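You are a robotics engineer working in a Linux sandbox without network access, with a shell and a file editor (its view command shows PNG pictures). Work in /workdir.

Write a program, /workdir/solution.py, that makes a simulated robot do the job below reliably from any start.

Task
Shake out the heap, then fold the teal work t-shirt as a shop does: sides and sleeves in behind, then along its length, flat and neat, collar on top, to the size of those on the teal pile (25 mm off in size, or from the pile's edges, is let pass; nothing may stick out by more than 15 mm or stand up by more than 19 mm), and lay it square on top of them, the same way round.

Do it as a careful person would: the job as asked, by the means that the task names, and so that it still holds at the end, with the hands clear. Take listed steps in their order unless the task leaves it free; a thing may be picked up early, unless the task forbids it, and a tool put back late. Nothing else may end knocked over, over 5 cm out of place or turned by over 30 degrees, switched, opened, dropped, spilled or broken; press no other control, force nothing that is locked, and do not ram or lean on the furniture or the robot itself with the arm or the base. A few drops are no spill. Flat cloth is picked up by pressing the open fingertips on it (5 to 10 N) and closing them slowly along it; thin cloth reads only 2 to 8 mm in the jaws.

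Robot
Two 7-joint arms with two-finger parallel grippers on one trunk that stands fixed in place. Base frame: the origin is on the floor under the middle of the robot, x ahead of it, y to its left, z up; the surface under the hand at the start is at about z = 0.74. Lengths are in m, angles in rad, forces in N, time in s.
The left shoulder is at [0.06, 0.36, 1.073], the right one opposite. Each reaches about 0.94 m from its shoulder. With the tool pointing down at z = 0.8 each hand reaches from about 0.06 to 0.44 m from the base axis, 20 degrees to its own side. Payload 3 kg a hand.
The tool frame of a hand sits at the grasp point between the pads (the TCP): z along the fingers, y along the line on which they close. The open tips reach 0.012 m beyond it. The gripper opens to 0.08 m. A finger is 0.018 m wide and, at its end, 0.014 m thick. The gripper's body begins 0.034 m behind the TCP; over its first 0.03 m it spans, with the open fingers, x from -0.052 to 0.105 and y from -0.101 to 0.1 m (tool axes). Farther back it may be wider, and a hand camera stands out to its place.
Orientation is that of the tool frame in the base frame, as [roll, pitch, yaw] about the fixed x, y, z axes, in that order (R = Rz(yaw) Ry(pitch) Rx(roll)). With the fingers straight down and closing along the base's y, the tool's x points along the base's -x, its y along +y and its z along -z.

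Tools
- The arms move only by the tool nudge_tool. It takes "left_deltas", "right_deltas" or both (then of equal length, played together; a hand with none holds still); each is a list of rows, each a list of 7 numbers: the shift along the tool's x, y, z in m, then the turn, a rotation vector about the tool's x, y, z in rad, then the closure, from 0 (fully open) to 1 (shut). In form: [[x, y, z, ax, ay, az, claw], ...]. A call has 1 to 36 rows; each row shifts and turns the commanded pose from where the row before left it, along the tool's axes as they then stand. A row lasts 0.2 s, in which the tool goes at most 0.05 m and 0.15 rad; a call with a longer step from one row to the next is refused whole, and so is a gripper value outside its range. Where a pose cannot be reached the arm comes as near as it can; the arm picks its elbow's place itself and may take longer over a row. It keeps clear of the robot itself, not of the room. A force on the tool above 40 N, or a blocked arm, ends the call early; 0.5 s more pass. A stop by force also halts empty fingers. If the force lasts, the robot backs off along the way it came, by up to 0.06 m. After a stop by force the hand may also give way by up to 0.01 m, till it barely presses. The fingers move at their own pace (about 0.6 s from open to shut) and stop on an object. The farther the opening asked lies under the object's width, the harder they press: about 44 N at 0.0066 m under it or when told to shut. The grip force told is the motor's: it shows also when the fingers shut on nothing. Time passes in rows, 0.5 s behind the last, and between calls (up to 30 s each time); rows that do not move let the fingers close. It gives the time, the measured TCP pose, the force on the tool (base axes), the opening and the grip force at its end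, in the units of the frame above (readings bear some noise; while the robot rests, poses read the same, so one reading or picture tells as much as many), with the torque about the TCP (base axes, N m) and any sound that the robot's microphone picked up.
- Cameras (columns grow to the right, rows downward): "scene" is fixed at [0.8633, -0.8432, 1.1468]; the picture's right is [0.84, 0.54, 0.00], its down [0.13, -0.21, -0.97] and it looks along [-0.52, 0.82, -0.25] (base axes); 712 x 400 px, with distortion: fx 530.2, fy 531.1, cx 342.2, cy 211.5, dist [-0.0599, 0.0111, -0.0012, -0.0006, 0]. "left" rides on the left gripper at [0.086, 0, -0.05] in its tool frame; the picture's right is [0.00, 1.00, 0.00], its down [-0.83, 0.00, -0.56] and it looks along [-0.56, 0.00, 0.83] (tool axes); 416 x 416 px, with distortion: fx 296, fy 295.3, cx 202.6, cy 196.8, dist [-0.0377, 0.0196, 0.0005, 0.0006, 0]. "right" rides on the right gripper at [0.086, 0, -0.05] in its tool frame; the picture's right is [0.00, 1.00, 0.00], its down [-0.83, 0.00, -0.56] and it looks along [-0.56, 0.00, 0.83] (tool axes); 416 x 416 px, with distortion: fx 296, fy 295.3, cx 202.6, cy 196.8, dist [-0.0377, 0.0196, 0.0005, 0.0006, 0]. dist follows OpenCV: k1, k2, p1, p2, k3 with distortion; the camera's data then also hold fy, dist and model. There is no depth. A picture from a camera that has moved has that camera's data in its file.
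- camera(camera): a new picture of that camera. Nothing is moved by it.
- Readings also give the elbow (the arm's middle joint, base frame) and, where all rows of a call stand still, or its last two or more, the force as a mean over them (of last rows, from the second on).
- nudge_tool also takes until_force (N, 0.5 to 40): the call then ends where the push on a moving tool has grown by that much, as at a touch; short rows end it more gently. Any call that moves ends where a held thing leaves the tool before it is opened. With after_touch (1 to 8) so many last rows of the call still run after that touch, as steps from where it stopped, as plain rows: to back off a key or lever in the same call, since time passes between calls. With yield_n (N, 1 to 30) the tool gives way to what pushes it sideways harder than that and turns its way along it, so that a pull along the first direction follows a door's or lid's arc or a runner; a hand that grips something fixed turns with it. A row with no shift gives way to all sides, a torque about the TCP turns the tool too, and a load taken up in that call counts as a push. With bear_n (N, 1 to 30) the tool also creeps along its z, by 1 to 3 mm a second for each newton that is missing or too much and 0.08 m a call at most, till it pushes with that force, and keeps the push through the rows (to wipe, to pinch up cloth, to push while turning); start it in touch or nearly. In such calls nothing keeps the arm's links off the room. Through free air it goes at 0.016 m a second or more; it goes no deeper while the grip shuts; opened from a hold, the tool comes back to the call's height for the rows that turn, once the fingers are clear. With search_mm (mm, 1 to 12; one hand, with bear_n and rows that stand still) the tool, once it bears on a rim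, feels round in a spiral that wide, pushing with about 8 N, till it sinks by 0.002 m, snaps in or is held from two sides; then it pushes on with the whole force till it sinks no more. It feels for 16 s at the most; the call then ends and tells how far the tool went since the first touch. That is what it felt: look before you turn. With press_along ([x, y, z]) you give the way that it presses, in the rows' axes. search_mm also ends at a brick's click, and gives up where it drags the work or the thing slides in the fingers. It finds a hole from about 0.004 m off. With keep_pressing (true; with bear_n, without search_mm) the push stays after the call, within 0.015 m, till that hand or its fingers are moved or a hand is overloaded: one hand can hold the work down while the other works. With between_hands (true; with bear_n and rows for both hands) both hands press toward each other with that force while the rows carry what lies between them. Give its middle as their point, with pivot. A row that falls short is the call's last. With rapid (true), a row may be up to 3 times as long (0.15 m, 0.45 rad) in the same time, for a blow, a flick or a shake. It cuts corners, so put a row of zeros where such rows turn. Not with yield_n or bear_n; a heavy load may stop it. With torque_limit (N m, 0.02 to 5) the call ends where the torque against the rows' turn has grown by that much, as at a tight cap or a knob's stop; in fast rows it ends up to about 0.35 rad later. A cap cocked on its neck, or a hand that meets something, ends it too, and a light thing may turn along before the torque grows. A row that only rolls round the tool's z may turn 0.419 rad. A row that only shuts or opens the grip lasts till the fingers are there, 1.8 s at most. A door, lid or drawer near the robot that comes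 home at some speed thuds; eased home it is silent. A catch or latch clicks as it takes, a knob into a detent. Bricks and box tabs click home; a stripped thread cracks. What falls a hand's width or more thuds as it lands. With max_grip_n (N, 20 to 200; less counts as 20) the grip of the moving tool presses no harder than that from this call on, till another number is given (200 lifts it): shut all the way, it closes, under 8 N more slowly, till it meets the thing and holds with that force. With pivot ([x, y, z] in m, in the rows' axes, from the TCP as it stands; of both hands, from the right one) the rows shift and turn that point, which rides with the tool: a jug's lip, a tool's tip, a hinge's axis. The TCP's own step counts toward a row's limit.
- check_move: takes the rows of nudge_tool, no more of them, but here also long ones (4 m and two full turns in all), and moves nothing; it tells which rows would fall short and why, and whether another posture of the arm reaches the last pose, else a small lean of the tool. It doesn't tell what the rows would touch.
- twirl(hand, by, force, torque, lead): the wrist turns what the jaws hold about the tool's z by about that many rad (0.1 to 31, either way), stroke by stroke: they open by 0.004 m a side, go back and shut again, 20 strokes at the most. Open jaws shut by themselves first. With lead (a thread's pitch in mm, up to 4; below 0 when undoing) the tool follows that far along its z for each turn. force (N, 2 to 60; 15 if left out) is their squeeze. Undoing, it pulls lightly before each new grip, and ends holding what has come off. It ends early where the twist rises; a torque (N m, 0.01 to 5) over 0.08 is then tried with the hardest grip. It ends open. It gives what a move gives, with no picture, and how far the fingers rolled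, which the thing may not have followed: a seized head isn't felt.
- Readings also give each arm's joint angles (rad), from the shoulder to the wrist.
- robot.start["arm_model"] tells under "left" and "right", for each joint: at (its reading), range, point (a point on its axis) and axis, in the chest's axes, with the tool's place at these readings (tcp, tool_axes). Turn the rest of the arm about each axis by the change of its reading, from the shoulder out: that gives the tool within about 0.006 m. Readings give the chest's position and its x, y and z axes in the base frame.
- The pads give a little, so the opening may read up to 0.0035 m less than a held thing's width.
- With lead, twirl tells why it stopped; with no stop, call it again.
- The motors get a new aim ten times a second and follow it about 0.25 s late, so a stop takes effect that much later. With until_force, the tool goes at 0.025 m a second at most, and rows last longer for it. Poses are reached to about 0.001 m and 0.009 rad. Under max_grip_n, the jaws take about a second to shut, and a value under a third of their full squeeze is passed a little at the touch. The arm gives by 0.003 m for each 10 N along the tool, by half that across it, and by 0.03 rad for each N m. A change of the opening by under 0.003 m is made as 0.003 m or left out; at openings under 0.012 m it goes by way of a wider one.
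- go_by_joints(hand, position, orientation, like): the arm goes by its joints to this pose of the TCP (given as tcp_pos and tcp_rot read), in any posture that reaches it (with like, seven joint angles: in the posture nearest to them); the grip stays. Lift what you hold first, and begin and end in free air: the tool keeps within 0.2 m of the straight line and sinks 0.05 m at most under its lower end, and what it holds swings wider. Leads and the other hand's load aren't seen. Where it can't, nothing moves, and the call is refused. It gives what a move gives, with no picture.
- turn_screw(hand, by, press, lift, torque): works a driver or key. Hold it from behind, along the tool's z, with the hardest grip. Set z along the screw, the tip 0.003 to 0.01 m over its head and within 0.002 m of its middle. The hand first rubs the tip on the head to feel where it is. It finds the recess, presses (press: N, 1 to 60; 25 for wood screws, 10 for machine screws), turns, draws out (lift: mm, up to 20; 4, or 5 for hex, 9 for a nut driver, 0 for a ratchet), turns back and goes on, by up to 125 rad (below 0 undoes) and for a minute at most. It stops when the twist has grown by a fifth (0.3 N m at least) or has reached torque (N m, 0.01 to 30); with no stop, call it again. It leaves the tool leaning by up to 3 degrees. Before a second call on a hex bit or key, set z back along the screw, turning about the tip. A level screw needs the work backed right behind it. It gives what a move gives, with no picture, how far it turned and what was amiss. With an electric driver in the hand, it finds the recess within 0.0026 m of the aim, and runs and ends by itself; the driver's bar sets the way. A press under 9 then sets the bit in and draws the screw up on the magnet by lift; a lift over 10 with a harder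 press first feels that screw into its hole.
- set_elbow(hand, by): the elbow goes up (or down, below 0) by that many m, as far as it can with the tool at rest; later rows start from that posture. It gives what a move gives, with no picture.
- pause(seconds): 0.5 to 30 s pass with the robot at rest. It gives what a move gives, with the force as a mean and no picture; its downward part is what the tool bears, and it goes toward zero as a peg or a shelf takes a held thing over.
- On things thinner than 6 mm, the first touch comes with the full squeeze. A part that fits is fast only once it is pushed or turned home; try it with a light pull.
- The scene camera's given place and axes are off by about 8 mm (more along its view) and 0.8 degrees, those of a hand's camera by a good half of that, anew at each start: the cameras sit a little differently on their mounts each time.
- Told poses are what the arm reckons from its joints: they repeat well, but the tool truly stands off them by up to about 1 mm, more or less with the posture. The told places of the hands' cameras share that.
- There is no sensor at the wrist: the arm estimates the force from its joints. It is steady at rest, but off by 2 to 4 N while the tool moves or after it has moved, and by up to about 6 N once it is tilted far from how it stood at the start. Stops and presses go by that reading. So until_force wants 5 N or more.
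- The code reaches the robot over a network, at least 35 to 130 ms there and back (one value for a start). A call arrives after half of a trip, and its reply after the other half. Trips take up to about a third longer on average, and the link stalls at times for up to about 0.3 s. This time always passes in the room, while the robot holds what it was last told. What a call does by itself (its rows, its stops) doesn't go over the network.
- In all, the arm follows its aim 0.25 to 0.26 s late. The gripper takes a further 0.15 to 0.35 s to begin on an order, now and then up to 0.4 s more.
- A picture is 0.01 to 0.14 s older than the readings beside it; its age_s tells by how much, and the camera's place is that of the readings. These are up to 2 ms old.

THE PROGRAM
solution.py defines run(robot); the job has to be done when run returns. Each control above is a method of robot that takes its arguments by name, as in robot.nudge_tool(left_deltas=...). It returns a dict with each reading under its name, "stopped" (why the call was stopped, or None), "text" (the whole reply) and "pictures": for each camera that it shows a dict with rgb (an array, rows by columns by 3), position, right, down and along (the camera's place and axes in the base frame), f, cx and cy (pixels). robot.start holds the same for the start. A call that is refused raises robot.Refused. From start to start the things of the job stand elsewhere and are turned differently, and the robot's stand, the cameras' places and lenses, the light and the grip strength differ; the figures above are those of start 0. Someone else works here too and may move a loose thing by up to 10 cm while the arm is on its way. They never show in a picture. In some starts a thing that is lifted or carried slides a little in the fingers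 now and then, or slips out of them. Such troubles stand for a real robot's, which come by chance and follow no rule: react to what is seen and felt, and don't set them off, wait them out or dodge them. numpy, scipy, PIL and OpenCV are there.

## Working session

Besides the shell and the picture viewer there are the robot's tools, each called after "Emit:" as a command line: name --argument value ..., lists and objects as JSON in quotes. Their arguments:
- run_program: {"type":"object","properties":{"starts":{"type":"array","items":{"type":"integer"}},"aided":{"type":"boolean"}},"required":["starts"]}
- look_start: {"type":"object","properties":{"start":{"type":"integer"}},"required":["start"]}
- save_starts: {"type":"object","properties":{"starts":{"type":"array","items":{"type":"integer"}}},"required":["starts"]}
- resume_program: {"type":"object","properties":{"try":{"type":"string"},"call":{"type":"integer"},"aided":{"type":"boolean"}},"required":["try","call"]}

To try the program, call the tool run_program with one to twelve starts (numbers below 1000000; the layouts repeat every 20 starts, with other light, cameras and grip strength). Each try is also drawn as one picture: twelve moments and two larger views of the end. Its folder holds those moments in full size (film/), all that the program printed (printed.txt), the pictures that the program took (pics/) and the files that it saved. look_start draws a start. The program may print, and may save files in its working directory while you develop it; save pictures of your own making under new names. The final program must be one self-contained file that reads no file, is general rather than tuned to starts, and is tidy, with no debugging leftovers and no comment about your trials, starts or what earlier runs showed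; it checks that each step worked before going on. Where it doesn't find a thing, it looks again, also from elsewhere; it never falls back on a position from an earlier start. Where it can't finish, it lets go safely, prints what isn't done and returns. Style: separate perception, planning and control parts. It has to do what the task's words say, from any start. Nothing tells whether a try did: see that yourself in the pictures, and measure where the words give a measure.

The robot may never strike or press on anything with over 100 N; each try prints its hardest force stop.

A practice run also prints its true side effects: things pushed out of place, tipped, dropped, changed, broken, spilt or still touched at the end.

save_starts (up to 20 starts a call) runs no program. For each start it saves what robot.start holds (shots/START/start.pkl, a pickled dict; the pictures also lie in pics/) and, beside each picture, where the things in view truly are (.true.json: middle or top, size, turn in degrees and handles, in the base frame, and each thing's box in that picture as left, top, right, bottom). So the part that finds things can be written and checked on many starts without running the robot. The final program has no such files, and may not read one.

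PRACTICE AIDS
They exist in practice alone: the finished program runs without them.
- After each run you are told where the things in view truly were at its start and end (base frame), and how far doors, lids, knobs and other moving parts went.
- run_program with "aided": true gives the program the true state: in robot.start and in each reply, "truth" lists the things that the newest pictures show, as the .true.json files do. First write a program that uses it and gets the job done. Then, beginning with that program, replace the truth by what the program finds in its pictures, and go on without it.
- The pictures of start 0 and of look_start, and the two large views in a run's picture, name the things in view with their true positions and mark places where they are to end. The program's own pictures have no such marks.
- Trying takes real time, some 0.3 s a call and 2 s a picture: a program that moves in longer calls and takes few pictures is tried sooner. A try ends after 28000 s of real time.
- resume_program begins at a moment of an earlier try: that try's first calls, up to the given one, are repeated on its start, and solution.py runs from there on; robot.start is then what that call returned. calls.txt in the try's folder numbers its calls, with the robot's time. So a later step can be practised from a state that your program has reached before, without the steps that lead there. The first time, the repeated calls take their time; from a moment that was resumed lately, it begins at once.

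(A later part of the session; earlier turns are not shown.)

View /workdir/dev/v.png

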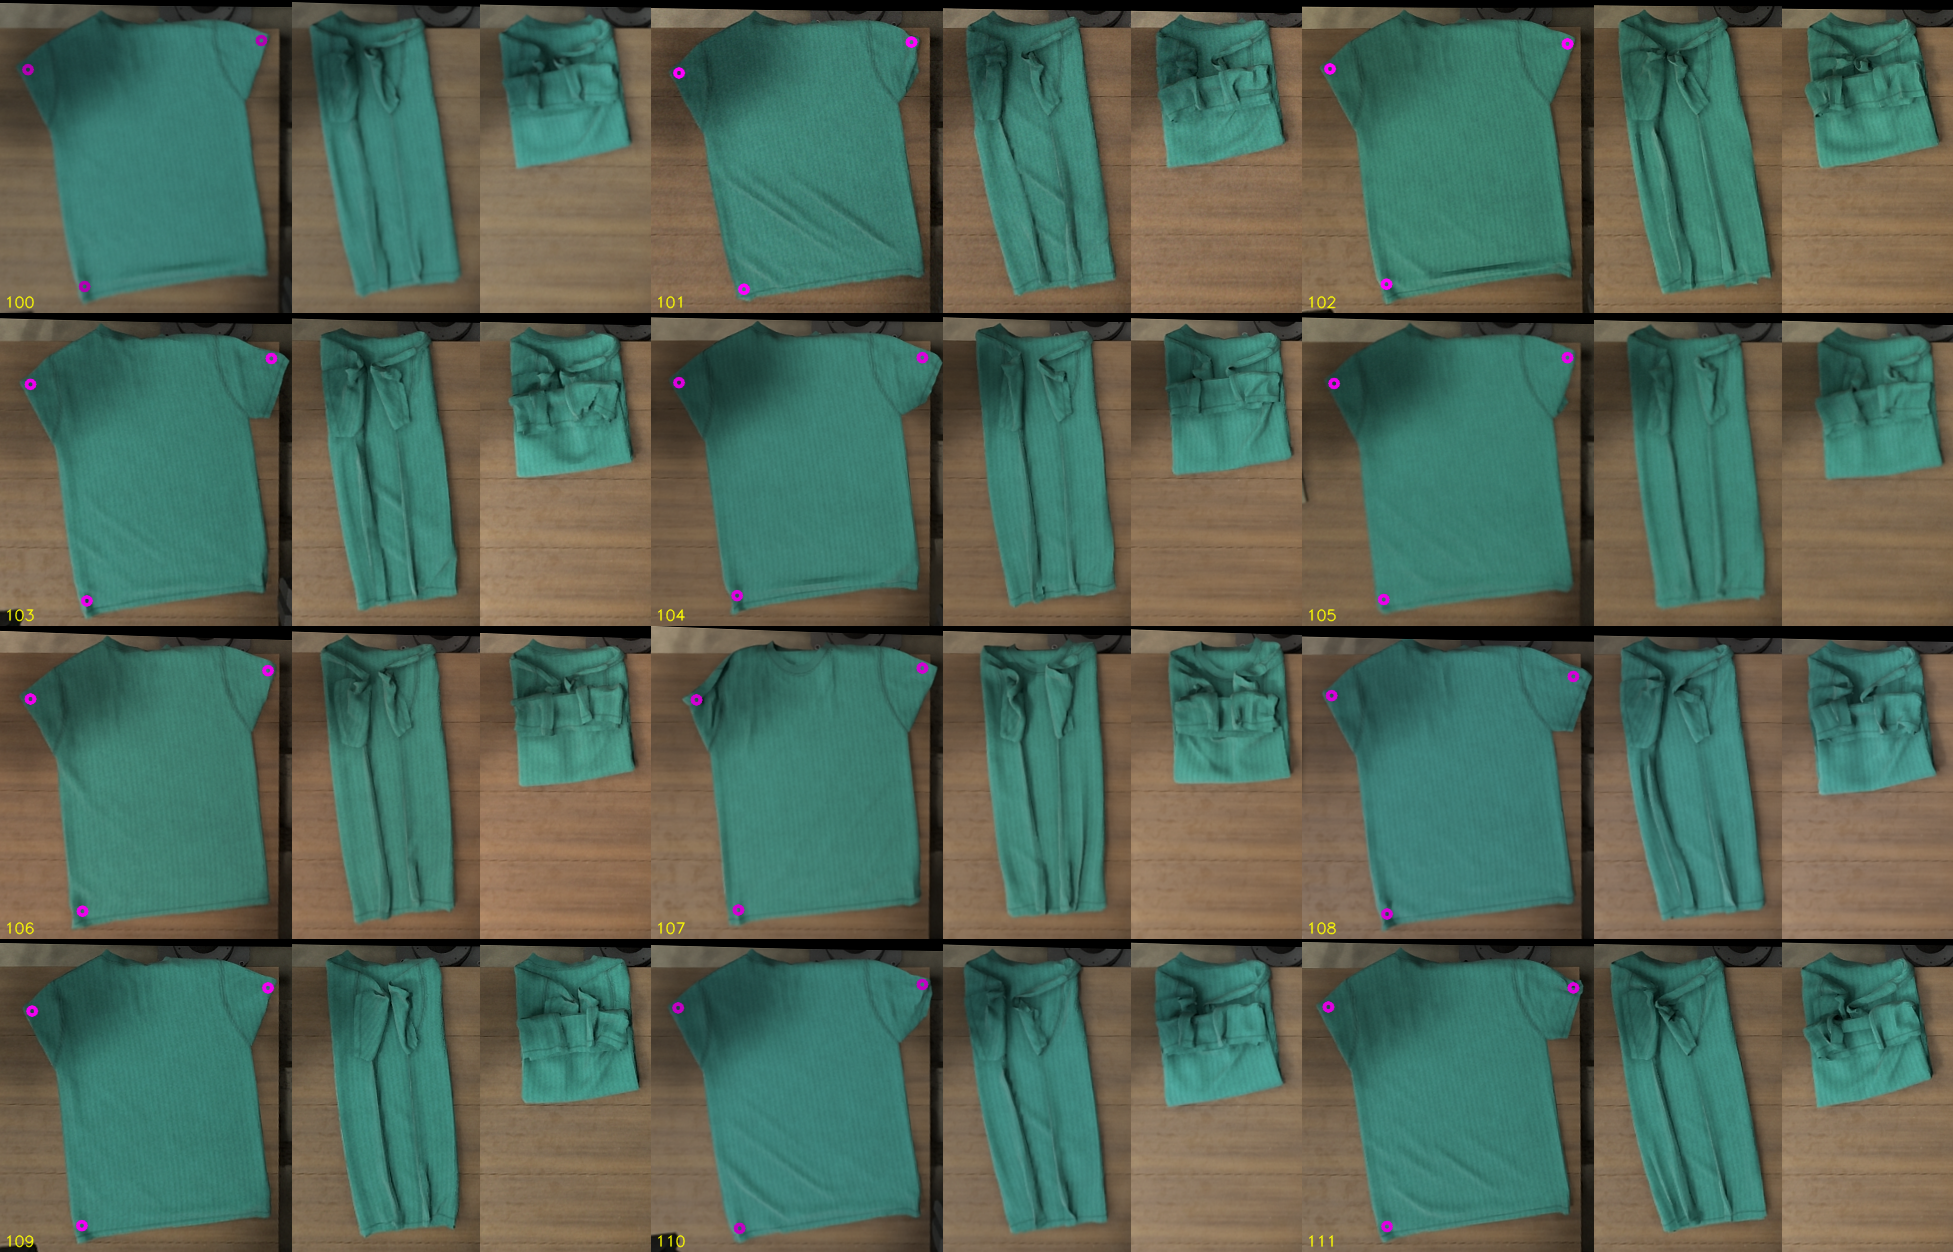

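```bash
cd /workdir; for s in 106 107 109; do grep -B4 -A5 "force" runs/039_start$s/log.txt | grep -v camera | grep -B4 -A5 "^#.*stopped" | cut -c1-200 | grep -B4 -A5 -E "^#[0-9]+ [a-z_<]+ t=[0-9.]+ real=[0-9]+ stopped in row [0-9]+[^;]*force" | grep -v "sink" | head -40; echo; done 2>/dev/null | head -60; grep -h "^#.*stopped" runs/039_*/log.txt | cut -c1-170 | grep -v blocked; for d in runs/039_*; do grep -A2 "pinch<turn_onto" $d/log.txt | grep -o "w=0.00[0-9]*" | tr '\n' ' '; echo; done
```

```text
    l p=[0.769 0.007 0.756] F=[-0.8, -1.6, 7.0] w=0.0046 q=[0.6, 1.3, -0.3, 0.7, 0.3, 1.1, -0.6]
#39 carry<show_hem t=79.4 real=649  
    l p=[0.622 0.165 1.317] F=[-1.8, -1.5, 0.7] w=0.0043 q=[0.8, 0.2, -0.6, 1.2, 0.1, 1.7, 0.3] 
    r p=[ 0.62  -0.406  1.319] F=[-0.6, -0.3, 0.4] w=0.0035 q=[0.3, 0.1, -0.4, 1.3, 0.0, 1.7, -0.1]
#40 tighten<show_hem t=82.6 real=676 stopped in row 2 (left hand): the force on the tool changed by as much as was asked; the commanded pose now lies on the row's line, as far along as the tool got 
    l p=[0.622 0.221 1.317] F=[-1.1, -4.2, -1.1] w=0.0046 q=[0.7, 0.1, -0.6, 1.3, 0.1, 1.7, 0.2] 
    r p=[ 0.619 -0.462  1.32 ] F=[0.3, 2.7, -0.7] w=0.0038 q=[0.2, 0.1, -0.4, 1.3, 0.0, 1.7, -0.2]
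  * SHORT left 0.014 [ 0.622  0.235  1.317 -0.009  0.028 -0.009  1.   ]
  * SHORT right 0.013 [ 0.62  -0.476  1.319 -0.001  0.005 -0.004  1.   ]
  * apart 0.671
--
#51 carry<shake_and_lay t=116.5 real=941  
    l p=[0.423 0.08  1.416] F=[0.3, -1.4, -1.7] w=0.003 q=[0.7, -0.1, -0.0, 1.3, -0.0, 2.0, -2.4] 
    r p=[ 0.471 -0.309  1.414] F=[0.6, -0.7, -1.7] w=0.0038 q=[0.1, -0.2, 0.0, 1.4, -0.0, 2.0, -3.1]
  * SHORT right 0.006 [ 0.473 -0.31   1.42   3.264  0.     0.     1.   ]
#52 tighten<shake_and_lay t=118.7 real=961 stopped in row 2 (right hand): the force on the tool changed by as much as was asked; the commanded pose now lies on the row's line, as far along as the tool
    l p=[0.42  0.108 1.416] F=[1.1, -4.3, -1.1] w=0.003 q=[0.6, -0.2, -0.0, 1.3, -0.0, 2.0, -2.4] 
    r p=[ 0.475 -0.337  1.415] F=[0.8, 4.0, -2.0] w=0.0038 q=[0.1, -0.2, -0.0, 1.4, -0.0, 2.0, -3.2]
  * SHORT left 0.022 [ 0.417  0.13   1.416 -3.02   0.002  0.004  1.   ]
  * SHORT right 0.022 [ 0.478 -0.359  1.414  3.259  0.001 -0.007  1.   ]
  * apart 0.436
--
    r p=[ 0.496 -0.265  0.758] F=[-0.3, -1.8, 0.2] w=0.0799 q=[0.0, 0.6, 0.4, 2.3, -1.3, 1.2, -0.3]
#175 touch_down<push_board t=381.6 real=2327  
    r p=[ 0.498 -0.27   0.754] F=[-1.9, 4.4, 8.5] w=0.0799 q=[0.0, 0.6, 0.4, 2.3, -1.3, 1.2, -0.3]
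#176 push_board<return_board t=382.5 real=2327 stopped in row 1 (right hand): the force on the tool passed its limit at 40 N (the readings are from after the stop); the commanded pose is now the measu
    r p=[ 0.498 -0.275  0.754] F=[-1.0, -0.7, 0.2] w=0.0799 q=[-0.0, 0.6, 0.4, 2.3, -1.3, 1.2, -0.3]
#177 push_board<return_board t=383.3 real=2328  
    r p=[ 0.5   -0.279  0.758] F=[-0.8, -0.3, -1.9] w=0.0799 q=[-0.0, 0.6, 0.4, 2.3, -1.3, 1.1, -0.3]
#178 push_board<return_board t=387.6 real=2333  
    r p=[ 0.557 -0.409  0.756] F=[-0.9, -1.5, -1.5] w=0.0799 q=[-0.2, 0.6, 0.3, 2.2, -1.3, 1.1, -0.4]
--
    r p=[ 0.693 -0.343  0.754] F=[-2.1, 0.9, 7.7] w=0.0038 q=[0.1, 0.8, -0.1, 1.8, 0.1, 0.5, -0.9]
#231 carry<show_hem t=520.0 real=2956  
    l p=[0.62  0.167 1.319] F=[0.5, -0.7, 1.6] w=0.003 q=[0.5, 0.2, -0.2, 1.2, 0.0, 1.7, 0.3] 
    r p=[ 0.618 -0.404  1.316] F=[0.5, -0.2, -0.3] w=0.0038 q=[0.1, 0.1, -0.2, 1.3, 0.0, 1.7, -0.1]
#232 tighten<show_hem t=523.6 real=2969 stopped in row 2 (right hand): the force on the tool changed by as much as was asked; the commanded pose now lies on the row's line, as far along as the tool go
    l p=[0.62  0.233 1.318] F=[-0.9, -5.4, 1.6] w=0.003 q=[0.4, 0.1, -0.2, 1.3, 0.0, 1.7, 0.2] 
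    r p=[ 0.619 -0.469  1.316] F=[1.0, 2.8, -2.4] w=0.0038 q=[0.0, 0.1, -0.3, 1.3, 0.0, 1.7, -0.2]
  * apart 0.691

    l p=[0.578 0.133 0.754] F=[1.5, 0.1, 6.6] w=0.0046 q=[0.4, 0.6, 0.0, 2.1, -0.0, 0.4, -0.3]
#62 carry<show_hem t=136.9 real=1246  
    l p=[0.621 0.163 1.316] F=[0.1, 2.4, -0.6] w=0.0043 q=[0.3, 0.2, 0.0, 1.2, -0.0, 1.7, 0.3] 
    r p=[ 0.623 -0.403  1.319] F=[-0.7, 1.7, -0.7] w=0.0029 q=[0.1, 0.1, -0.2, 1.3, 0.0, 1.7, -0.1]
#63 tighten<show_hem t=140.5 real=1271 stopped in row 2 (left hand): the force on the tool changed by as much as was asked; the commanded pose now lies on the row's line, as far along as the tool got 
    l p=[0.62  0.226 1.315] F=[0.7, -2.4, -1.1] w=0.0043 q=[0.3, 0.1, -0.0, 1.3, 0.0, 1.7, 0.2] 
    r p=[ 0.622 -0.466  1.319] F=[-0.3, 3.2, -1.2] w=0.0032 q=[0.0, 0.1, -0.2, 1.3, 0.0, 1.8, -0.2]
  * SHORT left 0.008 [ 0.621  0.233  1.316 -0.004  0.033 -0.006  1.   ]
  * SHORT right 0.007 [ 0.623 -0.473  1.319  0.002 -0.003 -0.002  1.   ]
  * apart 0.680
--
    r p=[ 0.721 -0.299  0.755] F=[-2.4, 1.7, 6.8] w=0.0032 q=[0.1, 0.8, 0.0, 1.7, -0.0, 0.6, -3.0]
#73 carry<shake_and_lay t=168.9 real=1445  
    l p=[0.427 0.075 1.416] F=[0.5, 0.5, -4.2] w=0.0032 q=[0.1, -0.1, 0.5, 1.2, 0.0, 2.0, -2.4] 
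    r p=[ 0.477 -0.302  1.417] F=[-0.1, 1.2, -2.4] w=0.0032 q=[0.1, -0.2, 0.1, 1.4, 0.0, 2.0, -3.1]
#74 tighten<shake_and_lay t=170.8 real=1460 stopped in row 2 (right hand): the force on the tool changed by as much as was asked; the commanded pose now lies on the row's line, as far along as the too
    l p=[0.424 0.098 1.416] F=[1.7, -1.0, -1.4] w=0.0032 q=[0.1, -0.1, 0.4, 1.3, 0.1, 2.0, -2.4] 
    r p=[ 0.48  -0.325  1.417] F=[-1.4, 2.4, -1.6] w=0.0032 q=[0.0, -0.2, 0.0, 1.4, 0.0, 2.0, -3.2]
  * SHORT left 0.027 [ 0.421  0.125  1.416 -3.024 -0.006  0.005  1.   ]
#41 tighten<show_hem t=84.0 real=693 stopped in row 2 (left hand): the force on the tool changed by as much as was asked; the commanded pose now lies on the row's line, a
#54 tighten<shake_and_lay t=121.8 real=992 stopped in row 2 (left hand): the force on the tool changed by as much as was asked; the commanded pose now lies on the row's l
#149 sink<pat t=356.0 real=2321 stopped in row 3 (right hand): the force on the tool changed by as much as was asked; the commanded pose now lies on the row's line, as fa
#40 tighten<show_hem t=89.5 real=805 stopped in row 2 (left hand): the force on the tool changed by as much as was asked; the commanded pose now lies on the row's line, a
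#52 tighten<shake_and_lay t=124.4 real=1063 stopped in row 2 (left hand): the force on the tool changed by as much as was asked; the commanded pose now lies on the row's 
#209 tighten<show_hem t=510.4 real=2927 stopped in row 2 (left hand): the force on the tool changed by as much as was asked; the commanded pose now lies on the row's line
#221 tighten<shake_and_lay t=544.5 real=3026 stopped in row 2 (left hand): the force on the tool changed by as much as was asked; the commanded pose now lies on the row's
#40 tighten<show_hem t=82.8 real=676 stopped in row 2 (left hand): the force on the tool changed by as much as was asked; the commanded pose now lies on the row's line, a
#52 tighten<shake_and_lay t=118.1 real=935 stopped in row 1 (right hand): the force on the tool changed by as much as was asked; the commanded pose now lies on the row's 
#53 tighten<shake_and_lay t=119.5 real=947 stopped in row 1 (left hand): the force on the tool changed by as much as was asked; the commanded pose now lies on the row's l
#136 sink<pat t=325.7 real=2091 stopped in row 3 (right hand): the force on the tool changed by as much as was asked; the commanded pose now lies on the row's line, as fa
#146 sink<pat t=345.0 real=2253 stopped in row 3 (right hand): the force on the tool changed by as much as was asked; the commanded pose now lies on the row's line, as fa
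#40 tighten<show_hem t=91.2 real=723 stopped in row 2 (right hand): the force on the tool changed by as much as was asked; the commanded pose now lies on the row's line, 
#51 tighten<shake_and_lay t=123.0 real=991 stopped in row 2 (left hand): the force on the tool changed by as much as was asked; the commanded pose now lies on the row's l
#146 sink<pat t=354.9 real=2182 stopped in row 3 (right hand): the force on the tool changed by as much as was asked; the commanded pose now lies on the row's line, as fa
#40 tighten<show_hem t=96.6 real=805 stopped in row 2 (left hand): the force on the tool changed by as much as was asked; the commanded pose now lies on the row's line, a
#52 tighten<shake_and_lay t=131.9 real=1074 stopped in row 2 (left hand): the force on the tool changed by as much as was asked; the commanded pose now lies on the row's 
#40 tighten<show_hem t=85.4 real=765 stopped in row 2 (left hand): the force on the tool changed by as much as was asked; the commanded pose now lies on the row's line, a
#52 tighten<shake_and_lay t=119.5 real=1042 stopped in row 2 (right hand): the force on the tool changed by as much as was asked; the commanded pose now lies on the row's
#133 sink<pat t=325.4 real=2181 stopped in row 3 (right hand): the force on the tool changed by as much as was asked; the commanded pose now lies on the row's line, as fa
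#135 sink<pat t=329.4 real=2223 stopped in row 3 (right hand): the force on the tool changed by as much as was asked; the commanded pose now lies on the row's line, as fa
#137 sink<pat t=333.9 real=2264 stopped in row 3 (right hand): the force on the tool changed by as much as was asked; the commanded pose now lies on the row's line, as fa
#141 sink<pat t=341.2 real=2329 stopped in row 3 (right hand): the force on the tool changed by as much as was asked; the commanded pose now lies on the row's line, as fa
#145 sink<pat t=349.0 real=2374 stopped in row 3 (right hand): the force on the tool changed by as much as was asked; the commanded pose now lies on the row's line, as fa
#40 tighten<show_hem t=82.6 real=676 stopped in row 2 (left hand): the force on the tool changed by as much as was asked; the commanded pose now lies on the row's line, a
#52 tighten<shake_and_lay t=118.7 real=961 stopped in row 2 (right hand): the force on the tool changed by as much as was asked; the commanded pose now lies on the row's 
#176 push_board<return_board t=382.5 real=2327 stopped in row 1 (right hand): the force on the tool passed its limit at 40 N (the readings are from after the stop); the c
#232 tighten<show_hem t=523.6 real=2969 stopped in row 2 (right hand): the force on the tool changed by as much as was asked; the commanded pose now lies on the row's lin
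#244 tighten<shake_and_lay t=557.5 real=3076 stopped in row 1 (left hand): the force on the tool changed by as much as was asked; the commanded pose now lies on the row's
#245 tighten<shake_and_lay t=558.9 real=3081 stopped in row 1 (left hand): the force on the tool changed by as much as was asked; the commanded pose now lies on the row's
#338 sink<pat t=776.5 real=3685 stopped in row 3 (right hand): the force on the tool changed by as much as was asked; the commanded pose now lies on the row's line, as fa
#63 tighten<show_hem t=140.5 real=1271 stopped in row 2 (left hand): the force on the tool changed by as much as was asked; the commanded pose now lies on the row's line,
#74 tighten<shake_and_lay t=170.8 real=1460 stopped in row 2 (right hand): the force on the tool changed by as much as was asked; the commanded pose now lies on the row's
#154 sink<pat t=370.1 real=2488 stopped in row 3 (right hand): the force on the tool changed by as much as was asked; the commanded pose now lies on the row's line, as fa
#162 sink<pat t=387.3 real=2562 stopped in row 3 (right hand): the force on the tool changed by as much as was asked; the commanded pose now lies on the row's line, as fa
#267 tighten<show_hem t=626.7 real=3448 stopped in row 2 (right hand): the force on the tool changed by as much as was asked; the commanded pose now lies on the row's lin
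#280 tighten<shake_and_lay t=664.6 real=3576 stopped in row 2 (left hand): the force on the tool changed by as much as was asked; the commanded pose now lies on the row's
#368 sink<pat t=885.2 real=4188 stopped in row 3 (right hand): the force on the tool changed by as much as was asked; the commanded pose now lies on the row's line, as fa
#393 push_board<return_board t=925.4 real=4288 stopped in row 1 (right hand): the force on the tool passed its limit at 40 N (the readings are from after the stop); the c
#40 tighten<show_hem t=87.4 real=672 stopped in row 2 (left hand): the force on the tool changed by as much as was asked; the commanded pose now lies on the row's line, a
#53 tighten<shake_and_lay t=126.4 real=947 stopped in row 2 (left hand): the force on the tool changed by as much as was asked; the commanded pose now lies on the row's l
#40 tighten<show_hem t=85.4 real=696 stopped in row 2 (left hand): the force on the tool changed by as much as was asked; the commanded pose now lies on the row's line, a
#52 tighten<shake_and_lay t=119.8 real=945 stopped in row 1 (left hand): the force on the tool changed by as much as was asked; the commanded pose now lies on the row's l
#53 tighten<shake_and_lay t=121.5 real=960 stopped in row 1 (left hand): the force on the tool changed by as much as was asked; the commanded pose now lies on the row's l
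#199 push_board<return_board t=446.3 real=2479 stopped in row 1 (right hand): the force on the tool passed its limit at 40 N (the readings are from after the stop); the c
#315 tighten<show_hem t=746.2 real=3696 stopped in row 2 (left hand): the force on the tool changed by as much as was asked; the commanded pose now lies on the row's line
#327 tighten<shake_and_lay t=781.6 real=3824 stopped in row 2 (right hand): the force on the tool changed by as much as was asked; the commanded pose now lies on the row'
#409 sink<pat t=991.0 real=4427 stopped in row 3 (right hand): the force on the tool changed by as much as was asked; the commanded pose now lies on the row's line, as fa
#417 sink<pat t=1006.2 real=4484 stopped in row 3 (right hand): the force on the tool changed by as much as was asked; the commanded pose now lies on the row's line, as f
#435 push_board<return_board t=1033.0 real=4506 stopped in row 1 (right hand): the force on the tool passed its limit at 40 N (the readings are from after the stop); the 
#40 tighten<show_hem t=90.4 real=750 stopped in row 2 (right hand): the force on the tool changed by as much as was asked; the commanded pose now lies on the row's line, 
#52 tighten<shake_and_lay t=127.6 real=1005 stopped in row 2 (right hand): the force on the tool changed by as much as was asked; the commanded pose now lies on the row's
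#40 tighten<show_hem t=91.6 real=749 stopped in row 2 (left hand): the force on the tool changed by as much as was asked; the commanded pose now lies on the row's line, a
#51 tighten<shake_and_lay t=126.0 real=1026 stopped in row 2 (left hand): the force on the tool changed by as much as was asked; the commanded pose now lies on the row's 
#147 sink<pat t=371.7 real=2340 stopped in row 3 (right hand): the force on the tool changed by as much as was asked; the commanded pose now lies on the row's line, as fa
w=0.005 w=0.0078 
w=0.0048 w=0.0084 w=0.0054 w=0.0078 
w=0.0066 w=0.0079 
w=0.0061 w=0.0078 
w=0.0074 w=0.008 
w=0.0055 w=0.0065 
w=0.0062 w=0.007 w=0.0057 w=0.007 
w=0.0064 w=0.007 w=0.007 w=0.0061 
w=0.006 w=0.008 
w=0.0018 w=0.0067 w=0.0044 w=0.0064 
w=0.0054 w=0.0064 
w=0.0068 w=0.0082 
```

```bash
cd /workdir; wc -l src/*; cat build.py; cat dev/v39.py; cat src/1_head.py; cat src/4_ctrl.py
```

```text
   68 src/1_head.py
  455 src/2_see.py
  257 src/3_plan.py
  160 src/4_ctrl.py
  477 src/5_job.py
   51 src/9_dev.py
 1468 total
import sys,glob
final='--final' in sys.argv
extra=[a for a in sys.argv[1:] if a.endswith('.py')]
parts=[f for f in sorted(glob.glob('/workdir/src/[1-8]*.py'))]
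text=''.join(open(f).read() for f in parts+extra)
if final: text=''.join(l for l in text.splitlines(True) if not l.rstrip().endswith('#DEV'))
else: text+=open('/workdir/src/9_dev.py').read()
open('/workdir/solution.py','w').write(text)
compile(text,'solution.py','exec'); print(len(text.splitlines()),'lines')
def vary(rng):
    _state['cap'] = 1300
"""Shake out a t-shirt, fold it as a shop does and lay it square on the pile."""
import contextlib
import re

import cv2
import numpy as np
from scipy.ndimage import gaussian_filter, grey_erosion, map_coordinates
from scipy.optimize import least_squares
from scipy.spatial.transform import Rotation
from scipy.stats import theilslopes

TABLE = 0.74
HANDS = ("left", "right")
OTHER = {"left": "right", "right": "left"}
SIDE = {"left": 1, "right": -1}
SHOULDER = {"left": np.array([0.06, 0.36, 1.073]), "right": np.array([0.06, -0.36, 1.073])}
REACH = (0.27, 0.87)
QUARTER = np.pi / 2
rad = np.radians


class Trouble(Exception):
    """A step did not come out as it should."""


def vec(*values):
    return np.array(values, float)


def norm(v):
    return float(np.linalg.norm(v))


def unit(v):
    return np.asarray(v, float) / max(norm(v), 1e-9)


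def heading(a):
    return vec(np.cos(a), np.sin(a))


def angle(v):
    return float(np.arctan2(v[1], v[0]))


def perp(v):
    return vec(-v[1], v[0])


def wrap(a, period=2 * np.pi):
    return (a + period / 2) % period - period / 2


class Frame:
    """Axes on the table: v runs along the heading, u to the left of it."""

    def __init__(self, origin, turn):
        self.origin, self.turn = np.asarray(origin, float), turn
        self.along, self.across = heading(turn), perp(heading(turn))

    def point(self, v, u):
        return self.origin + np.multiply.outer(v, self.along) + np.multiply.outer(u, self.across)

    def coords(self, points):
        offset = np.asarray(points)[..., :2] - self.origin
        return offset @ self.along, offset @ self.across


# ------------------------------------------------------------------- control

PINCH_OPENING = 1 - 0.05 / 0.08
NARROW_OPENING = 1 - 0.04 / 0.08
PAT_OPENING = 1 - 0.025 / 0.08
PINCH_FORCE = 7
HELD_WIDTH = 0.0015
ARM_GAP = 0.28


class Arms:
    """Moves the two hands and keeps their newest readings."""

    def __init__(self, robot):
        self.robot = robot
        self.readings = dict(robot.start)
        self.jolted = False
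        self.mounts = {hand: np.zeros(6) for hand in HANDS}
        self.closure = {hand: 1.0 if self.width(hand) < 0.02 else 0.0 for hand in HANDS}

    def place(self, hand):
        return np.array(self.readings[hand + "_tcp_pos"], float)

    def axes(self, hand):
        return Rotation.from_euler("xyz", self.readings[hand + "_tcp_rot"]).as_matrix()

    def width(self, hand):
        return self.readings[hand + "_gripper_width"]

    def push(self, hand):
        """How hard a hand presses, straight down or along its fingers."""
        force = np.array(self.readings[hand + "_contact_force"], float)
        return max(force[2], -force @ self.axes(hand)[:, 2])

    def holds(self, hand):
        return self.closure[hand] > 0.9 and self.width(hand) > HELD_WIDTH

    def here(self, hand):
        place, (yaw, lean) = self.place(hand), yaw_and_lean(self.axes(hand))
        guess = azimuth(hand, place) + SIDE[hand] * self.readings[hand + "_joint angles"][6]
        return vec(*place, guess + wrap(yaw - guess), *lean, KEEP)

    def send(self, rows, **options):
        """One call; returns how many rows ran. A single jolt that leaves no force behind is no reason to give up."""
        try:
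            reply = self.robot.nudge_tool(**{hand + "_deltas": r for hand, r in rows.items()}, **options)
        except self.robot.Refused as refusal:
            raise Trouble(f"a move was refused: {refusal}") from refusal
        self.readings.update(reply)
        ends = [int(row) for row in re.findall(r"(?:as far as the arm can:|stopped in) row (\d+)", reply["text"])]
        ran = max(1, min(ends + [max(map(len, rows.values()))]))
        self.closure.update({hand: r[ran - 1][6] for hand, r in rows.items()})
        stopped = None if "until_force" in options else reply.get("stopped")
        if stopped and ("force" not in stopped or "back" in stopped or self.jolted):
            raise Trouble(stopped)
        self.jolted = bool(stopped)
        return ran - self.jolted

    def play(self, paths, slack=0.03, **options):
        scale, done = 3 if options.get("rapid") else 1, 0
        while done < max(map(len, paths.values()), default=0):
            done += self.send({hand: to_rows(self.place(hand), self.axes(hand), path[done:done + 36], scale)
                               for hand, path in paths.items()}, **options)
        for hand, path in paths.items():
            miss = norm(self.place(hand) - path[-1][:3])
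            if miss > .006: dbg('SHORT', hand, miss, path[-1])  #DEV
            if miss > slack:
                raise Trouble(f"the {hand} hand did not get to its place")

    def go(self, ways, step=0.048, turn=0.14, calm=0, **options):
        """Move hands through way points: {hand: pose or list of poses}."""
        ways = {hand: way if isinstance(way, list) else [way] for hand, way in ways.items()}
        starts = {hand: shifted(self.here(hand), closure=self.closure[hand]) for hand in ways}
        paths = interpolate(starts, ways, step, turn)
        if calm:
            paths = {hand: calmed([starts[hand]] + path, calm)[1:] for hand, path in paths.items()}
        self.play(paths, **options)

    def unwind(self, hand):
        """Bring the elbow back over the line from shoulder to hand, if it has strayed."""
        joints = list(self.readings[hand + "_joint angles"])
        if abs(joints[2]) > 0.5:
            toward = azimuth(hand, self.place(hand))
            like = [-SIDE[hand] * toward, 0.0, 0.0, joints[3], 0.0, 1.6, float(SIDE[hand] * (self.here(hand)[3] - toward))]
            dbg('unwind', hand, joints)  #DEV
            with contextlib.suppress(self.robot.Refused):
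                self.readings.update(self.robot.go_by_joints(hand=hand, position=list(self.readings[hand + "_tcp_pos"]),
                                                             orientation=list(self.readings[hand + "_tcp_rot"]), like=like))

    def skeleton(self, hand):
        """Points along an arm: its column, upper arm, forearm and hand, ten of each."""
        tcp = self.place(hand)
        joints = [SHOULDER[hand] - vec(0, 0, 0.3), SHOULDER[hand], vec(*self.readings[hand + "_elbow"]),
                  tcp - 0.21 * self.axes(hand)[:, 2], tcp]
        return np.concatenate([np.linspace(a, b, 10) for a, b in zip(joints, joints[1:])])

    def part(self):
        """Where the arms have come close, move the hands straight away from the other arm."""
        for _ in range(6):
            gaps = self.skeleton("left")[:, None] - self.skeleton("right")
            nearest = np.unravel_index(np.linalg.norm(gaps, axis=2).argmin(), gaps.shape[:2])
            dbg('gap', norm(gaps[nearest]), nearest, unit(gaps[nearest]))  #DEV
            if norm(gaps[nearest]) > ARM_GAP:
                return
            for hand, index in zip(HANDS, nearest):
                step = 0.03 * SIDE[hand] * unit(gaps[nearest])
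                step[2] = max(step[2], min(0, TABLE + 0.15 - self.place(hand)[2]))
                if index >= 20:
                    with contextlib.suppress(Trouble):
                        self.go({hand: shifted(self.here(hand), *step)})

    def look(self, hand):
        reply = self.robot.camera(camera=hand)
        self.readings.update(reply)
        return View(reply["pictures"][hand], self.mounts[hand])

    def sink(self, hand, z):
        """Lower a hand gently to a height, or till it meets something firm."""
        start = shifted(self.here(hand), closure=self.closure[hand])
        path = np.linspace(start, shifted(start, dz=z - start[2]), 4)[1:]
        self.send({hand: to_rows(self.place(hand), self.axes(hand), path)}, until_force=8)

    def touch_down(self, hands):
        """Press the fingertips on the surface just under them."""
        for _ in range(8):
            self.send({hand: [[0] * 6 + [self.closure[hand]]] * 4 for hand in hands}, bear_n=PINCH_FORCE)
            hands = [hand for hand in hands if self.push(hand) < 0.7 * PINCH_FORCE]
            if not hands:
                return
        raise Trouble(f"the {hands[0]} hand does not find the table")

    def pinch(self, poses, inside, opening=PINCH_OPENING):
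        """Press the open fingertips on the cloth and close them along it; a hand that gets none tries farther inside."""
        for _ in range(3):
            self.go({hand: [shifted(p, dz=0.07, closure=opening), shifted(p, dz=0.008, closure=opening)]
                     for hand, p in poses.items()}, slack=0.012)
            self.touch_down(poses)
            self.send({hand: [[0] * 6 + [1]] for hand in poses}, bear_n=PINCH_FORCE)
            poses = {hand: shifted(p, *(0.009 * unit(inside - p[:2]))) for hand, p in poses.items() if not self.holds(hand)}
            if not poses:
                return
            self.let_go(poses, 0.04)
        self.check_grip(poses)

    def check_grip(self, hands):
        for hand in hands:
            if not self.holds(hand):
                raise Trouble(f"the {hand} hand holds no cloth")

    def let_go(self, hands, rise=0.1):
        """Open the jaws and draw them off the cloth."""
        heights = [0.001, 0.002, 0.003, 0.004, 0.005, 0.02, *np.linspace(0.02, rise, 2 + int(rise / 0.05))[1:]]
        self.play({hand: [shifted(self.here(hand), dz=dz, closure=PINCH_OPENING) for dz in heights] for hand in hands})

    def wipe_off(self, hands, stroke):
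        """Open the jaws and stroke the pinched edge over as they leave."""
        self.send({hand: [[0] * 6 + [0.7]] for hand in hands})
        self.go({hand: [shifted(self.here(hand), *stroke, dz) for dz in (0.002, 0.1)] for hand in hands}, step=0.03)
```

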